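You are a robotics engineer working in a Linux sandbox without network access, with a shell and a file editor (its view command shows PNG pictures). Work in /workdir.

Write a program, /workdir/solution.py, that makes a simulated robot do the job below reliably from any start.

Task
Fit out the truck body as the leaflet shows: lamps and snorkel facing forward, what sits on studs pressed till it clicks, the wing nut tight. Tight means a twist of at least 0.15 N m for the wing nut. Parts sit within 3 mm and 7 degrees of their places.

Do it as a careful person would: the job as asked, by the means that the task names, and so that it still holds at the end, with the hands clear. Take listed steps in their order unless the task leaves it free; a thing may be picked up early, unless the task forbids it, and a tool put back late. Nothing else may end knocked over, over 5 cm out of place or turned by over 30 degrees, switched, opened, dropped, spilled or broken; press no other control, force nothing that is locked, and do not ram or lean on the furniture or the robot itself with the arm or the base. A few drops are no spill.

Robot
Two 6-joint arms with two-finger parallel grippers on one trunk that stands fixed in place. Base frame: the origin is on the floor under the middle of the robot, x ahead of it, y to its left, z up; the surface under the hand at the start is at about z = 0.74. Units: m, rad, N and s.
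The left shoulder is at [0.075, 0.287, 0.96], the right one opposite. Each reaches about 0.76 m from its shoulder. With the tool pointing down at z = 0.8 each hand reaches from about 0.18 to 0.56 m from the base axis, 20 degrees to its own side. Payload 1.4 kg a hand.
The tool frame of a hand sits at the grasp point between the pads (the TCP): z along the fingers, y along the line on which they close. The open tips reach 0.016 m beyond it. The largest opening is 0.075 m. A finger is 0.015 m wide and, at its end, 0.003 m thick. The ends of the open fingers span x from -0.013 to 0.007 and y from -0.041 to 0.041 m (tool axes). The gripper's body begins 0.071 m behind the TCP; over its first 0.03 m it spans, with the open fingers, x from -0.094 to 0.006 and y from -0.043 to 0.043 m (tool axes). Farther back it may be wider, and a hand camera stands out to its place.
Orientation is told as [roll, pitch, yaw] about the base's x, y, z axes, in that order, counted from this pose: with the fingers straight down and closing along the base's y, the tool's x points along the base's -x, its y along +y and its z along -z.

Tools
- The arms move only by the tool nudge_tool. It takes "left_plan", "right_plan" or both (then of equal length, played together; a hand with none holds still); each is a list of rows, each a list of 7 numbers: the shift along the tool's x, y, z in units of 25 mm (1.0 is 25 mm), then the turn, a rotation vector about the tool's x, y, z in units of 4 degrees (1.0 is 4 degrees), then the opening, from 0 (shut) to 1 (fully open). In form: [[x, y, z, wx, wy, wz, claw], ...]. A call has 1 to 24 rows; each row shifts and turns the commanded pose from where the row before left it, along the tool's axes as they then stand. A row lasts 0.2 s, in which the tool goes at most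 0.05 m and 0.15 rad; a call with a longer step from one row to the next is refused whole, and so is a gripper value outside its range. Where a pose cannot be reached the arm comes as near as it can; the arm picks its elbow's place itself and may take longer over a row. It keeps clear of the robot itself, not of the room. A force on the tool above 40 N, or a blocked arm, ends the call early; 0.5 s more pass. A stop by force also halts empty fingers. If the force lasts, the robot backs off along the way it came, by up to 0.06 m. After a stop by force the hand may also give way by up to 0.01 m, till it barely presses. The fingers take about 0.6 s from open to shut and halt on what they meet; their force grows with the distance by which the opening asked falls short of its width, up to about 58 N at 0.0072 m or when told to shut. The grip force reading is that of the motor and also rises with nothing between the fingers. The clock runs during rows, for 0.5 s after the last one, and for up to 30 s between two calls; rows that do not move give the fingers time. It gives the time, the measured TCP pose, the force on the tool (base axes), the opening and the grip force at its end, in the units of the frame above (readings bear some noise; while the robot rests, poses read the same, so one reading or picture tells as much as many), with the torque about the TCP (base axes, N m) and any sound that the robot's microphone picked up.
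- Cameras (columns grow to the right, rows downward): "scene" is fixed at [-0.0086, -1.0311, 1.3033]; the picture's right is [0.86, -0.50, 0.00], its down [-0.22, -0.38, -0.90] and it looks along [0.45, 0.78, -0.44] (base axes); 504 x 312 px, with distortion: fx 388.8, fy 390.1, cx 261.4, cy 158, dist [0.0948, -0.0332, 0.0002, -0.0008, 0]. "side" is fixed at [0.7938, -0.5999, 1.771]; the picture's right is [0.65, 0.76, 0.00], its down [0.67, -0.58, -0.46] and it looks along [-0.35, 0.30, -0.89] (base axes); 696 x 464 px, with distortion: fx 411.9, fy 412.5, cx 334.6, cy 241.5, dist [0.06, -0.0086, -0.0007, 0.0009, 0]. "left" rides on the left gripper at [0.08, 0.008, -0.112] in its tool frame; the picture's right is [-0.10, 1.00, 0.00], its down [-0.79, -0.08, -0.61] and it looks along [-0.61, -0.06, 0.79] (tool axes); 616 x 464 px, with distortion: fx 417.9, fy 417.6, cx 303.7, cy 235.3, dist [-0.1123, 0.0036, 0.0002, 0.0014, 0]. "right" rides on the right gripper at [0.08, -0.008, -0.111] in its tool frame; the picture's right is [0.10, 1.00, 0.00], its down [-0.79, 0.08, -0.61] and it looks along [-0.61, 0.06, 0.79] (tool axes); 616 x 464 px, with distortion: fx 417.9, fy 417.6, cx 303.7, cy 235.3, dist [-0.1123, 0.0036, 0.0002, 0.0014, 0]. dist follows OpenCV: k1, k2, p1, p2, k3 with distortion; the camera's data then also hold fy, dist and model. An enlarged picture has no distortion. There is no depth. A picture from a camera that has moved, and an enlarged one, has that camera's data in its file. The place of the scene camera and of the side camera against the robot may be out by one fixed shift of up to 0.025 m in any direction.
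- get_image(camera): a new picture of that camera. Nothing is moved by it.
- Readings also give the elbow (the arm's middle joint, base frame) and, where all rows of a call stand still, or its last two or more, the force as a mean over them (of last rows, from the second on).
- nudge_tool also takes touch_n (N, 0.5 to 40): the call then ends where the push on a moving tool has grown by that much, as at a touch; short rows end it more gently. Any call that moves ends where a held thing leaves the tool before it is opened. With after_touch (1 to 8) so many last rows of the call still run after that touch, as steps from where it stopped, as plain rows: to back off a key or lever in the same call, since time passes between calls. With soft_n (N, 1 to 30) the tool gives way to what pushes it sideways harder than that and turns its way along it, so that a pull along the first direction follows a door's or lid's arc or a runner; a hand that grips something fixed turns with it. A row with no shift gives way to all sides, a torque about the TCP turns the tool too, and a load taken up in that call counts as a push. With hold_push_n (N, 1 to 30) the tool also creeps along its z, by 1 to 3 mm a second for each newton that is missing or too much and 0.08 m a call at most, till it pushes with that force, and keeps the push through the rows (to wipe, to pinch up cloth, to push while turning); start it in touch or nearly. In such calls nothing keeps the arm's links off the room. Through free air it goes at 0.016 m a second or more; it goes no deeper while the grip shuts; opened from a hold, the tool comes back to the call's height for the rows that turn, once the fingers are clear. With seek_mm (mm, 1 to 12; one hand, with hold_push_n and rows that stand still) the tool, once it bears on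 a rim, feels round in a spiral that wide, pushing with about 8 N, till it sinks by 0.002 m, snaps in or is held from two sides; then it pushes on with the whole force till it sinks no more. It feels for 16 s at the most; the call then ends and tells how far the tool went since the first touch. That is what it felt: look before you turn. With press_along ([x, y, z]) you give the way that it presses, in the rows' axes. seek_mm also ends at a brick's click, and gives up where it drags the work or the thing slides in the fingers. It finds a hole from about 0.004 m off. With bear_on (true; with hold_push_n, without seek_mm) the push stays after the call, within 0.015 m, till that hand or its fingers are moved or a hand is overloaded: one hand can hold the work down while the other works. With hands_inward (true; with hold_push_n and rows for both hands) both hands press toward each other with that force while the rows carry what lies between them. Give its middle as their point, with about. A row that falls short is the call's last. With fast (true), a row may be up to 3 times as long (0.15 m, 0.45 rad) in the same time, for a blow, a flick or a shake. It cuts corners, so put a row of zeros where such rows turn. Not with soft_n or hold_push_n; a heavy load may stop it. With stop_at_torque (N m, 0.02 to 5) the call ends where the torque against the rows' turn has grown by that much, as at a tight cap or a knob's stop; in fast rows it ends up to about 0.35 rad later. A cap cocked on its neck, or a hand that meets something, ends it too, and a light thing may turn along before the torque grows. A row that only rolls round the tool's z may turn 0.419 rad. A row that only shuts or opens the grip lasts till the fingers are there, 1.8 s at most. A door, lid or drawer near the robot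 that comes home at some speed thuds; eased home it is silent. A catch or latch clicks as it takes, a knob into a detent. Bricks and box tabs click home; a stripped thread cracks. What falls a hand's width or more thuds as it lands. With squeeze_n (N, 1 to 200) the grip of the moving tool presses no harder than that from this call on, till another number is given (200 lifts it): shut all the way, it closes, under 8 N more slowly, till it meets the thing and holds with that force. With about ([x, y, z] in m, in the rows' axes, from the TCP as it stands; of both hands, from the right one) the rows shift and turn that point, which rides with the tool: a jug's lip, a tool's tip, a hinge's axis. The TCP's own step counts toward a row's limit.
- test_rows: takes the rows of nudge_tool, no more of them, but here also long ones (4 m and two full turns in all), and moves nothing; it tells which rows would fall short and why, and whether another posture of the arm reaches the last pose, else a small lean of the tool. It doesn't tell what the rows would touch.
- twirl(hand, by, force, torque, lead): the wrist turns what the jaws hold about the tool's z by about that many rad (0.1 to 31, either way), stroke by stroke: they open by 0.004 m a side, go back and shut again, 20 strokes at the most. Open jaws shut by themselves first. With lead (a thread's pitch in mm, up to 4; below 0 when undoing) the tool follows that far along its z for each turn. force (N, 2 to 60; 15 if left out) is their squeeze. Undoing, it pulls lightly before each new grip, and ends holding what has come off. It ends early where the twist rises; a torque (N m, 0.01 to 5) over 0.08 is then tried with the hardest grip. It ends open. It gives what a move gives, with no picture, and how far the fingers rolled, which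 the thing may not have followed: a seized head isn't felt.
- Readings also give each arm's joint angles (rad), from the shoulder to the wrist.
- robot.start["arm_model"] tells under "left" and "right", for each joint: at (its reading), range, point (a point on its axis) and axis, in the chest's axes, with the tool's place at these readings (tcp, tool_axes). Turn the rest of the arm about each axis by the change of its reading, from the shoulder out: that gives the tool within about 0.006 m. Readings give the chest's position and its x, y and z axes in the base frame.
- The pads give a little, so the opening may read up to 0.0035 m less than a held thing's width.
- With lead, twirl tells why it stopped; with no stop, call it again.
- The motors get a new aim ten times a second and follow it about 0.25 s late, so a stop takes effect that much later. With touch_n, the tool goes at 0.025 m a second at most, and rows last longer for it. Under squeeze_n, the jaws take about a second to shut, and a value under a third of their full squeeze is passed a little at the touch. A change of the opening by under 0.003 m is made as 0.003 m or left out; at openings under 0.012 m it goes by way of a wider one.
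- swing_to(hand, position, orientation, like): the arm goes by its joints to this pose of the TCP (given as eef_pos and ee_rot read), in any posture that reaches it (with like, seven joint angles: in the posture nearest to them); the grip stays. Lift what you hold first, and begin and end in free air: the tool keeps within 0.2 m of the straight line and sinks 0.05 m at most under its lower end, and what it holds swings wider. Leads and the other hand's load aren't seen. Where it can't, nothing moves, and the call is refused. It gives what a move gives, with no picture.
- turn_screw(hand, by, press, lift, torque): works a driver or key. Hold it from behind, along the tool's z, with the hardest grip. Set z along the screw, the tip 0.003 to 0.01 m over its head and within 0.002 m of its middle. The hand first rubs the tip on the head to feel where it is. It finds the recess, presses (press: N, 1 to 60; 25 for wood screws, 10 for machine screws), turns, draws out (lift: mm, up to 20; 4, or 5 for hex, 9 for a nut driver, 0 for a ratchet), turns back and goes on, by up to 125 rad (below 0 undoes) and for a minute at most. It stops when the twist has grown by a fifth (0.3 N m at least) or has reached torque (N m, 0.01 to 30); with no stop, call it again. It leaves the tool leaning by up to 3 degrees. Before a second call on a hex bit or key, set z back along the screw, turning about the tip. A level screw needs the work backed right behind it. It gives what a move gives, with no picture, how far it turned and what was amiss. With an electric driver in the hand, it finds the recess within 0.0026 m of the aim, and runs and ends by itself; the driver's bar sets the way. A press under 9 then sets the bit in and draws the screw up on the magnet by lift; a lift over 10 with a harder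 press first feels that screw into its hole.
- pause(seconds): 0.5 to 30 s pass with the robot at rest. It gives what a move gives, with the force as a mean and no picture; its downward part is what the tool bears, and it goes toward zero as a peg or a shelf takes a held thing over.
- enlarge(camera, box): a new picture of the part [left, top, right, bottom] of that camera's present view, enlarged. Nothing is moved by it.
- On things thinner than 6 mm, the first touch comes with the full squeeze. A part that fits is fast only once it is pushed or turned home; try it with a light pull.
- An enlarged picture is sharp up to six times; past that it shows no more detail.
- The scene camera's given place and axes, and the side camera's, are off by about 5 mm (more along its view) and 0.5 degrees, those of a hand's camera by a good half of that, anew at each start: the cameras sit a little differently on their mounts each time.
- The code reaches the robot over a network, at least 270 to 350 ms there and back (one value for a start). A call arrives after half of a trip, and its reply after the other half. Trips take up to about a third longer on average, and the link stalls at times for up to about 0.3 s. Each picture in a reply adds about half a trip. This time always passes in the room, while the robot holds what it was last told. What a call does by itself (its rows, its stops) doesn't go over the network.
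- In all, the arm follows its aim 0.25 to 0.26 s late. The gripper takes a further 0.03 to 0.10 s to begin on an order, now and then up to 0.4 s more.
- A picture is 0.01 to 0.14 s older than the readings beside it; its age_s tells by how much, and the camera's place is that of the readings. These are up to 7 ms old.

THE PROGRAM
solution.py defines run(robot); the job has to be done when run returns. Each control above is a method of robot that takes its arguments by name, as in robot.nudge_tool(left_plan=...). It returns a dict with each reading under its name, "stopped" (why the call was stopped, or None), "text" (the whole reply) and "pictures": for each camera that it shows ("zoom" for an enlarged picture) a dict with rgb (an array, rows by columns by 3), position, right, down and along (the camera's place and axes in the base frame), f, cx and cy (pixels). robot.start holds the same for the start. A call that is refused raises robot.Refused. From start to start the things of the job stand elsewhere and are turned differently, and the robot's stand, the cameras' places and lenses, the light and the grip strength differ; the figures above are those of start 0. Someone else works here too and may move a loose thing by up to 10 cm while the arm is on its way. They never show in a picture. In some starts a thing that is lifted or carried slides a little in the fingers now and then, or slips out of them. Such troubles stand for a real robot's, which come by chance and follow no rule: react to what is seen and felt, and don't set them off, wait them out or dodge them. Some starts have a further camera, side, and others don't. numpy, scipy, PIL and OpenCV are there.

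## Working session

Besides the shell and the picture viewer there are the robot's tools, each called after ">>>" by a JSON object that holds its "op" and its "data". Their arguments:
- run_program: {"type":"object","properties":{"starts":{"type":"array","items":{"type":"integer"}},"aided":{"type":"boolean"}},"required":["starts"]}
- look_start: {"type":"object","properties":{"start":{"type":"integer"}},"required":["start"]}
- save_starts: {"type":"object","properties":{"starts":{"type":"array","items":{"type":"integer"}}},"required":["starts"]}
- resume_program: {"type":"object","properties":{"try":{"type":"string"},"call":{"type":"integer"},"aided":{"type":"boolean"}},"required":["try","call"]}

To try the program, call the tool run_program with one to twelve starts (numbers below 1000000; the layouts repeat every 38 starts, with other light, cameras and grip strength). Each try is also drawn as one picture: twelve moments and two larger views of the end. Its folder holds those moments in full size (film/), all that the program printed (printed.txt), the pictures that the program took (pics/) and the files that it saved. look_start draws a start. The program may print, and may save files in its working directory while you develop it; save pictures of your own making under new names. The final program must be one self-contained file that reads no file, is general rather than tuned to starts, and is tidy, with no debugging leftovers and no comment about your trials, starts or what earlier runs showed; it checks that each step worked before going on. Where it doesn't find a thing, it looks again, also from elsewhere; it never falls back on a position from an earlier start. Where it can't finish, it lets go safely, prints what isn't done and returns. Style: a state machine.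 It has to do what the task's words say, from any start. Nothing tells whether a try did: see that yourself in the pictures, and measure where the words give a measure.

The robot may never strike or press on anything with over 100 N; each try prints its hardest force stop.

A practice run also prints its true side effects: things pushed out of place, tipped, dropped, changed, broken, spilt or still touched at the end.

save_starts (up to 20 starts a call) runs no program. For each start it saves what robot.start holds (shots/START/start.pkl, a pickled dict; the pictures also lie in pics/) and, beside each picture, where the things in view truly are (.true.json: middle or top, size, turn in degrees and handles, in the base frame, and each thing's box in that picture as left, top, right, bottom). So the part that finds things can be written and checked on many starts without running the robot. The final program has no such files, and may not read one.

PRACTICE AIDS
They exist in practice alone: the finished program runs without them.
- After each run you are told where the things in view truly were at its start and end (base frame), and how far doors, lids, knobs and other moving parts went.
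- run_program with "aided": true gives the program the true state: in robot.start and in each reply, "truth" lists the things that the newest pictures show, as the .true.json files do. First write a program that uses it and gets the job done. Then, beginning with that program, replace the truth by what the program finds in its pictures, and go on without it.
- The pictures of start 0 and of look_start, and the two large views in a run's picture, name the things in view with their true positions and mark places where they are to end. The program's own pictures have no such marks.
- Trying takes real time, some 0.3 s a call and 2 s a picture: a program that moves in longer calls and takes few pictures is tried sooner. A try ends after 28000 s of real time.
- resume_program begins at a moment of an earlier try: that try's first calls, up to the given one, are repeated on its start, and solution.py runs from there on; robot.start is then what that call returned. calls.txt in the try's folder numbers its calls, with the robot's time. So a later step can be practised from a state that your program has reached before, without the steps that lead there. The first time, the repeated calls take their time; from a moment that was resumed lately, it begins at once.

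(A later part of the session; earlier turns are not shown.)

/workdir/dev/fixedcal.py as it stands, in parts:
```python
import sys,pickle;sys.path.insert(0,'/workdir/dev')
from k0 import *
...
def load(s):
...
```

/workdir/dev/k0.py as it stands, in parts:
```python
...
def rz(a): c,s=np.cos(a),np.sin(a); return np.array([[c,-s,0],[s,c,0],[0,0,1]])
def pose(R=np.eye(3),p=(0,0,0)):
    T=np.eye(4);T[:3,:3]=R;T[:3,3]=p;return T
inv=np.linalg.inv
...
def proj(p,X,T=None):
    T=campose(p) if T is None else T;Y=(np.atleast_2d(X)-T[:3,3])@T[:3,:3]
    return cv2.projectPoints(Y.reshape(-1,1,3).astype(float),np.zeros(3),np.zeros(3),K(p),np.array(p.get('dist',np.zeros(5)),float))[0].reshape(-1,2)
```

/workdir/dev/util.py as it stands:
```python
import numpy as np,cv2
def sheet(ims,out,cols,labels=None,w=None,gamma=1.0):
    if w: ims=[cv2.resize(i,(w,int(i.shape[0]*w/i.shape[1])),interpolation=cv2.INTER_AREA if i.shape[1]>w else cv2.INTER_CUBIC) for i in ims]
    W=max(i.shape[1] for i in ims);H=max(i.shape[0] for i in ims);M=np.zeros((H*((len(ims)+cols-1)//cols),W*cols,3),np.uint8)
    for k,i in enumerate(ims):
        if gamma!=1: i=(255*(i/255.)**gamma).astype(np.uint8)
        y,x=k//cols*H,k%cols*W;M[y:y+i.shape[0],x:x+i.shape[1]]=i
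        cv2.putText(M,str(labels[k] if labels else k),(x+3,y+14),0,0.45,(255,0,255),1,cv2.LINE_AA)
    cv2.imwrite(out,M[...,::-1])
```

View /workdir/tmp/a.png

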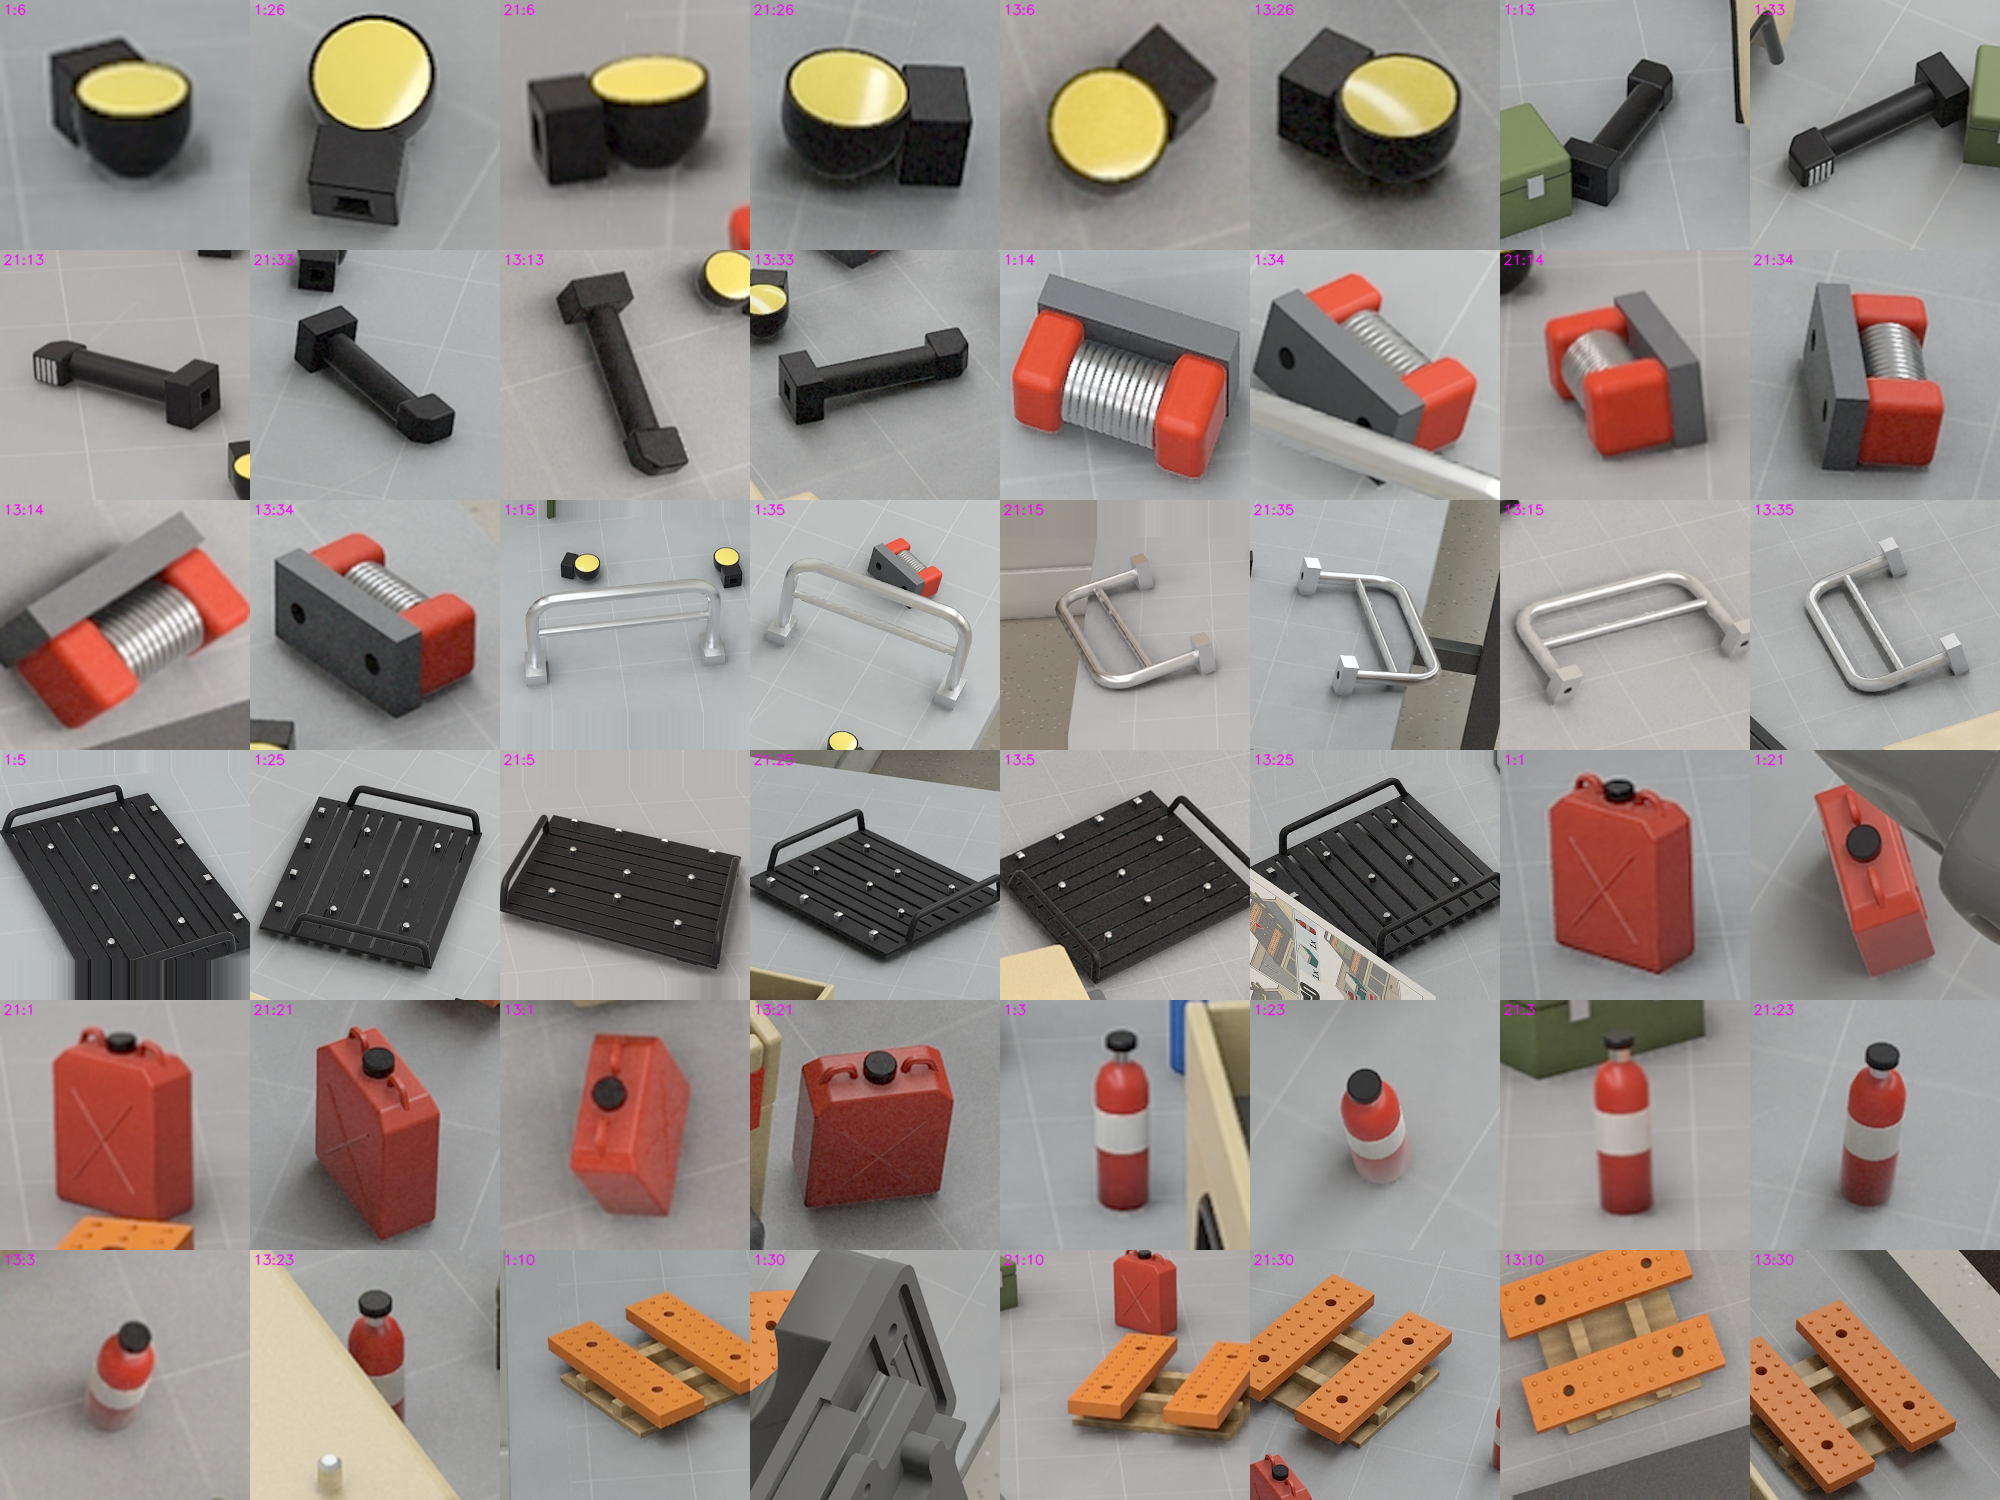

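```bash
cd /workdir
cat > dev/tri.py <<'E'
from fixedcal import *
np.set_printoptions(precision=1,suppress=True,linewidth=200)
V={}
for s,names,offs in((1,'AB',[(0,0),(696,0)]),(21,'CD',[(1392,0),(0,460)]),(13,'EF',[(696,460),(1392,460)])):
    D=load(s);tr=D['truth'][0];TT=pose(rz(np.radians(tr['yaw'])),[*tr['centre'][:2],0.74])
    for n,i,o in zip(names,(16,36),offs): V[n]=(D['log'][i]['p'],inv(TT)@D['log'][i]['C'],np.array(o))
P=dict(roofF='B+1016,130 B-1108,170 D-265,607 D+361,631 F+1682,619 F-1780,586 E+957,543 E-981,610',roofR='B+956,190 B-1071,240 D-300,560 D+411,587 F+1709,683 F-1831,638 E+884,553 E-909,636',
fender='B-1175,172 D-200,698 E-1046,646',bed1='B-1023,329 F-1837,750 E-866,668',bed2='B-1050,342 F-1865,740 E-871,689',posttop='B+921,309 F+1781,788 E+814,611',postbase='B+928,335 F+1783,821',
bumpO='D-144,836 D+273,878 A-236,295 A+349,286',bumpI='D-192,852 D+222,861 A-281,291 A+306,289',bumpC='D-110,843 D+297,899 A-207,302 A+375,289',head='D-146,798 D+287,841 A-228,263 A+351,254',
grT='D-160,790 D+268,824 A-244,253 A+335,246',grB='D+268,845 D-162,811 A+335,263 A-245,272',wsT='D-230,626 D+376,662 A-204,127 A+322,123',wsB='D+374,723 D-213,683 A+330,171 A-197,175',
rwT='F+1718,709 F-1838,660 C+1625,120 C-1725,120 B+944,213 B-1064,264',rwB='F-1851,683 F+1714,740 C-1731,147 C+1620,147 B+941,236 B-1064,291',
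bedRC='B+823,356 D-352,535 D+510,569 E+749,598 E-773,738 C+1608,210 C-1781,210 F-1960,811',bedFC='B+924,240 F-1874,692 F+1686,768 E+866,572',hoodC='B+1074,45 B-1237,104 F+1583,578 F-1751,524 E+1076,522 E-1134,633 D-122,762 D+321,822',
sw1='E-909,661 D+421,613 B-1096,258',sw2='E-948,655 D+419,622 B-1118,229',sw3='E-950,679 B-1126,258 D+423,681',sw4='E-907,686 B-1098,303 D+446,647',sw5='E-959,653 B-1124,221 D+414,626',sw6='E-997,647 B-1151,184 D+390,655',sw7='E-1014,668 B-1168,197 D+391,721',
roofFC='B+998,112 B-1150,172 D-241,596 D+381,641 F+1646,620 F-1804,571',roofRC='B+931,196 B-1086,263 D-293,553 D+439,587 F+1692,698 F-1854,641',cabF='D-203,686 D+384,733 A-191,180 A+340,177',
cupT='B-1012,368 F-1877,772 E-832,686',holdA='B-983,374 F-1866,797',holdB='B-1021,391 F-1903,780',holdC='B-953,416 F-1891,823',tailT='C+1611,218 B+827,364',tailB='C+1623,236 B+844,386',rbump='C+1611,261 C-1776,261 F-1988,856 B+833,399')
for n,s in P.items():
    obs=[(o[0],1 if o[1]=='+' else -1,np.array(eval(o[2:]))) for o in s.split()]
    f=lambda x:np.concatenate([proj(V[v][0],x*[1,g,1],V[v][1])[0]+V[v][2]-u for v,g,u in obs])
    r=least_squares(f,[0,0.05,0.1],loss='soft_l1');print(n,r.x*1e3,np.round(abs(r.fun).max(),1))
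E
cd dev; python3 tri.py
```

```text
roofF [ 24.8  47.8 151.7] 1.6
roofR [-59.3  57.8 151.7] 2.6
fender [97.6 78.5 90.2] 0.8
bed1 [-112.3   36.    69.5] 0.4
bed2 [-112.5   63.9   68.7] 0.6
posttop [-154.9   37.   104.8] 2.1
postbase [-155.8   38.    62.9] 0.2
bumpO [227.1  61.7  38.7] 2.2
bumpI [227.7  14.2  39.5] 2.0
bumpC [237.2  89.4  36. ] 4.7
head [208.3  67.   66. ] 1.8
grT [207.9  50.5  78.7] 1.4
grB [211.6  50.3  58. ] 1.8
wsT [ 46.3  71.9 138.9] 5.3
wsB [72.  80.4 91.3] 3.6
rwT [-76.9  58.9 139.5] 3.3
rwB [-83.1  65.5 108.8] 4.4
bedRC [-228.1   93.4   83.9] 5.9
bedFC [-78.6  91.8  81.9] 3.2
hoodC [199.7  92.2  89.3] 4.8
sw1 [-52.   76.5 130.3] 12.7
sw2 [-22.6  82.9 140.4] 2.7
sw3 [-15.5  87.6  82.5] 7.8
sw4 [-67.5  87.4  88.2] 5.5
sw5 [-12.1  83.2 142.1] 3.7
sw6 [ 35.3  83.4 141.7] 8.2
sw7 [58.8 91.3 89.1] 9.6
roofFC [ 34.7  74.6 154.2] 9.4
roofRC [-71.2  76.6 147.6] 5.9
cabF [73.9 90.6 85.2] 4.6
cupT [-155.7   51.9   76.8] 0.8
holdA [-172.9   32.1   73.8] 1.8
holdB [-171.    69.3   73.1] 1.5
holdC [-217.9   32.6   86.6] 7.2
tailT [-229.9   90.9   78.6] 0.2
tailB [-232.3   76.4   58. ] 1.6
rbump [-239.1   89.9   31.4] 26.9
```

```bash
cd /workdir; mkdir -p src; cat > src/a_geometry.py <<'E'
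"""Fits out a model truck body as its leaflet shows, with two arms that are guided by their hand cameras."""
import itertools

import cv2
import numpy as np
from scipy.spatial import ConvexHull
from scipy.spatial.transform import Rotation

MM = 1e-3
DEG = np.pi / 180
TABLE_Z = 0.74
X, Y, Z = np.eye(3)
inv = np.linalg.inv
norm = np.linalg.norm


# ---------------------------------------------------------------- poses

def rot_x(a):
    c, s = np.cos(a), np.sin(a)
    return np.array([[1, 0, 0], [0, c, -s], [0, s, c]])


def rot_y(a):
    c, s = np.cos(a), np.sin(a)
    return np.array([[c, 0, s], [0, 1, 0], [-s, 0, c]])


def rot_z(a):
    c, s = np.cos(a), np.sin(a)
    return np.array([[c, -s, 0], [s, c, 0], [0, 0, 1]])


def rot_of(vector):
    return cv2.Rodrigues(np.array(vector, float))[0]


def vector_of(rotation):
    return Rotation.from_matrix(rotation).as_rotvec()


def pose(rotation=np.eye(3), position=(0, 0, 0)):
    matrix = np.eye(4)
    matrix[:3, :3], matrix[:3, 3] = rotation, position
    return matrix


def shift(offset):
    return pose(position=offset)


def pose_of(step):
    """The pose of a six-vector: a shift and a rotation vector."""
    return pose(rot_of(step[3:]), step[:3])


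def step_of(matrix):
    return np.r_[matrix[:3, 3], vector_of(matrix[:3, :3])]


def carry(matrix, points):
    return np.asarray(points) @ matrix[:3, :3].T + matrix[:3, 3]


def unit(vector):
    return vector / (norm(vector, axis=-1, keepdims=True) + 1e-12)


def skew(v):
    return np.array([[0, -v[2], v[1]], [v[2], 0, -v[0]], [-v[1], v[0], 0]])


def adjoint(matrix):
    """Takes a small step in the axes of a pose to the same step in the axes of its parent."""
    rotation = matrix[:3, :3]
    return np.block([[rotation, skew(matrix[:3, 3]) @ rotation], [np.zeros((3, 3)), rotation]])


def gap(a, b):
    """Distance and angle between two poses."""
    step = step_of(inv(a) @ b)
    return norm(step[:3]), norm(step[3:])


# ---------------------------------------------------------------- convex solids (corner points in mm)

def box(xs, ys, zs):
    return np.array(list(itertools.product(xs, ys, zs)), float)


def rounded(corners, radius):
    """A body with eight corners whose edges are rounded off."""
    outward = np.sign(corners - corners.mean(0))
    arcs = unit(box((0, 1), (0, 1), (0, 1))[1:])
    return (corners[:, None] + radius * outward[:, None] * (arcs - 1)).reshape(-1, 3)


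def prism(outline, axis, ends):
    return np.array([np.insert(np.array(point, float), axis, end) for point in outline for end in ends])


def lathe(profile, axis=2, at=(0, 0, 0), sides=24):
    """A body of revolution from (radius, height) pairs."""
    angles = (np.arange(sides) + 0.5) * 2 * np.pi / sides
    grow = 2 / (1 + np.cos(np.pi / sides))
    rings = [prism(grow * radius * np.c_[np.cos(angles), np.sin(angles)], axis, (height,)) for radius, height in profile]
    return np.vstack(rings) + at


def disc(radius, ends, axis=2, at=(0, 0, 0), sides=24):
    return lathe([(radius, end) for end in ends], axis, at, sides)


def rod(start, end, radius):
    start, end = np.array(start, float), np.array(end, float)
    along = unit(end - start)
    across = unit(np.cross(along, (0.8, 0.59, 0.1)))
    return disc(radius, (0, norm(end - start)), sides=10) @ np.array([across, np.cross(along, across), along]) + start


def hoop(half, top, foot, bend, radius, axis, at):
    """The rods of an upright hoop that spans the given axis."""
    side = [(half, foot)] + [(half - bend + bend * np.cos(a), top - bend + bend * np.sin(a))
                             for a in np.linspace(0, np.pi / 2, 4)]
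    path = [np.eye(3)[axis] * u + Z * v + at for u, v in side + [(-u, v) for u, v in side[::-1]]]
    return [rod(a, b, radius) for a, b in zip(path, path[1:])]


class Hull:
    """A convex solid: its planes and its edges."""

    def __init__(self, corners):
        self.corners = corners * MM
        hull = ConvexHull(self.corners)
        self.planes = np.unique(hull.equations.round(7), axis=0)
        self.middle = (self.corners.min(0) + self.corners.max(0)) / 2
        self.radius = norm(self.corners - self.middle, axis=1).max()
        normals = hull.equations[:, :3]
        edges = [(*np.delete(hull.simplices[face], k), face, other)
                 for face, others in enumerate(hull.neighbors) for k, other in enumerate(others)
                 if other > face and normals[face] @ normals[other] < 0.9999]
        edges = np.array(edges)
        self.ends, self.sides = edges[:, :2], normals[edges[:, 2:]]


class Shape:
    """A thing's look: convex pieces, each (corners, paint, edges). Edges is 'all', 'outline' or 'none'."""

    def __init__(self, pieces):
        self.hulls = [Hull(piece[0]) for piece in pieces]
        self.paints = [piece[1] for piece in pieces]
        self.middles = np.array([hull.middle for hull in self.hulls])
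        self.radii = np.array([hull.radius for hull in self.hulls])
        self.corners = np.vstack([hull.corners for hull in self.hulls])
        self.middle = (self.corners.min(0) + self.corners.max(0)) / 2
        self.radius = norm(self.corners - self.middle, axis=1).max()
        first = np.cumsum([0] + [len(hull.corners) for hull in self.hulls])
        shown = [k for k, piece in enumerate(pieces) if piece[2] != 'none'] or [0]
        self.ends = np.vstack([self.hulls[k].ends + first[k] for k in shown])
        self.sides = np.vstack([self.hulls[k].sides for k in shown])
        self.piece = np.concatenate([np.full(len(self.hulls[k].ends), k) for k in shown])
        creased = np.array([piece[2] == 'all' for piece in pieces])[self.piece]
        self.crease = creased & ((self.sides[:, 0] * self.sides[:, 1]).sum(1) < 0.75)

    def cast(self, eye, rays):
        """For unit rays from one point: distance, piece and face normal of the first hit."""
        depth, piece, normal = np.full(len(rays), np.inf), np.full(len(rays), -1), np.zeros((len(rays), 3))
        offsets = self.middles - eye
        along = offsets @ rays.T
        near = ((offsets ** 2).sum(1)[:, None] - along ** 2 < self.radii[:, None] ** 2) & (along > -self.radii[:, None])
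        for k in np.flatnonzero(near.any(1)):
            which, planes = np.flatnonzero(near[k]), self.hulls[k].planes
            slope = rays[which] @ planes[:, :3].T + 1e-12
            reach = -(planes[:, :3] @ eye + planes[:, 3]) / slope
            entries = np.where(slope < 0, reach, -np.inf)
            face = entries.argmax(1)
            entry = entries[np.arange(len(which)), face]
            hit = (entry > 0) & (entry < np.where(slope > 0, reach, np.inf).min(1)) & (entry < depth[which])
            depth[which[hit]], piece[which[hit]], normal[which[hit]] = entry[hit], k, planes[face[hit], :3]
        return depth, piece, normal
E
cat > src/b_shapes.py <<'E'


# ---------------------------------------------------------------- the things (mm; x forward, z up, origin under the middle)

def stud(x, y, z, square=False):
    half, shank, top, tip = 2.5, 4.0, 6.0, 1.2
    if square:
        corners = np.vstack([box((-half, half), (-half, half), (0, shank)), box((-tip, tip), (-tip, tip), (top,))])
    else:
        corners = lathe([(half, 0), (half, shank), (tip, top)], sides=12)
    return corners + (x, y, z), 'steel', 'outline'


def truck_pieces():
    half, nose, tail, belt, floor, roof, cab_back, cab_front = 95.0, 208.0, -230.0, 86.0, 64.0, 148.0, -80.0, 78.0
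    roof_half, roof_back, roof_front, sill = 80.0, -72.0, 42.0, 12.0
    bumper, wall, bed_top = 36.0, 4.0, 86.0
    cab = np.vstack([box((cab_back, cab_front), (-93.0, 93.0), (belt - 6,)),
                     box((roof_back, roof_front), (-roof_half, roof_half), (roof,))])
    pieces = [
        (rounded(box((cab_back, nose), (-half, half), (56, belt)), 6.0), 'tan', 'outline'),
        (box((tail, nose), (-half, half), (sill, floor - 1)), 'tan', 'none'),
        (rounded(cab, 5.0), 'tan', 'outline'),
        (box((tail + 2, cab_back), (2 - half, half - 2), (floor - 2, floor)), 'slate', 'none'),
        (box((tail, tail + wall), (-half, half), (floor - 4, bed_top)), 'tan', 'outline'),
        (rounded(box((200, 243.0), (-90.0, 90.0), (22.0, bumper)), 2.0), 'bumper', 'outline'),
        (rounded(box((-243.0, -220), (-90.0, 90.0), (18.0, 32.0)), 3.0), 'bumper', 'outline'),
        (box((nose - 1, nose + 1.0), (-50.0, 50.0), (57.0, 77.0)), 'grille', 'outline'),
        (disc(3.0, (floor, 92), at=(-155.0, 38.0, 0), sides=12), 'steel', 'outline'),
        (disc(3.0, (92, 106.0), at=(-155.0, 38.0, 0), sides=12), 'steel', 'outline'),
    ]
    return pieces
E
python3 - <<'E'
import sys,pickle;sys.path.insert(0,'/workdir/dev')
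from fixedcal import *
# ortho views of the truck on its planes
def ortho(l,TT,o,eu,ev,ur,vr,s=4,step=20):
    U,Vv=np.meshgrid(np.arange(ur[0],ur[1],1/s),np.arange(vr[1],vr[0],-1/s))
    Xp=(np.array(o)+U[...,None]*np.array(eu)+Vv[...,None]*np.array(ev))*1e-3
    u=proj(l['p'],Xp.reshape(-1,3),inv(TT)@l['C']).reshape(*U.shape,2).astype(np.float32)
    im=cv2.remap(l['p']['rgb'],u[...,0],u[...,1],cv2.INTER_CUBIC);im=(255*(im/255.)**.7).astype(np.uint8)
    for a in range(int(np.ceil(ur[0]/step))*step,ur[1],step): x=int((a-ur[0])*s);im[::4,x]=(0,255,255);cv2.putText(im,str(a),(x+1,10),0,.35,(255,0,255))
    for a in range(int(np.ceil(vr[0]/step))*step,vr[1],step): y=min(int((vr[1]-a)*s),len(im)-1);im[y,::4]=(0,255,255);cv2.putText(im,str(a),(1,y-2),0,.35,(255,0,255))
    return im
D={s:load(s) for s in(1,21,13)};TT={s:pose(rz(np.radians(D[s]['truth'][0]['yaw'])),[*D[s]['truth'][0]['centre'][:2],0.74]) for s in D}
a=ortho(D[13]['log'][16],TT[13],(0,-95,0),(1,0,0),(0,0,1),(-250,250),(0,160),3)
b=ortho(D[21]['log'][38],TT[21],(0,95,0),(1,0,0),(0,0,1),(-100,130),(0,160),3)
c=ortho(D[1]['log'][17],TT[1],(208,0,0),(0,1,0),(0,0,1),(-110,110),(0,160),3)
d=ortho(D[1]['log'][39],TT[1],(0,0,76),(1,0,0),(0,1,0),(-245,-70),(-100,100),3)
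e=ortho(D[21]['log'][19],TT[21],(-230,0,0),(0,1,0),(0,0,1),(-110,110),(0,160),3)
M=np.zeros((1560,1500,3),np.uint8)
for im,(y,x) in zip((a,b,c,d,e),((0,0),(480,0),(480,700),(960,0),(960,700))): M[y:y+im.shape[0],x:x+im.shape[1]]=im
cv2.imwrite('/workdir/tmp/a.png',M[...,::-1])
E
```

```text
(no output)
```

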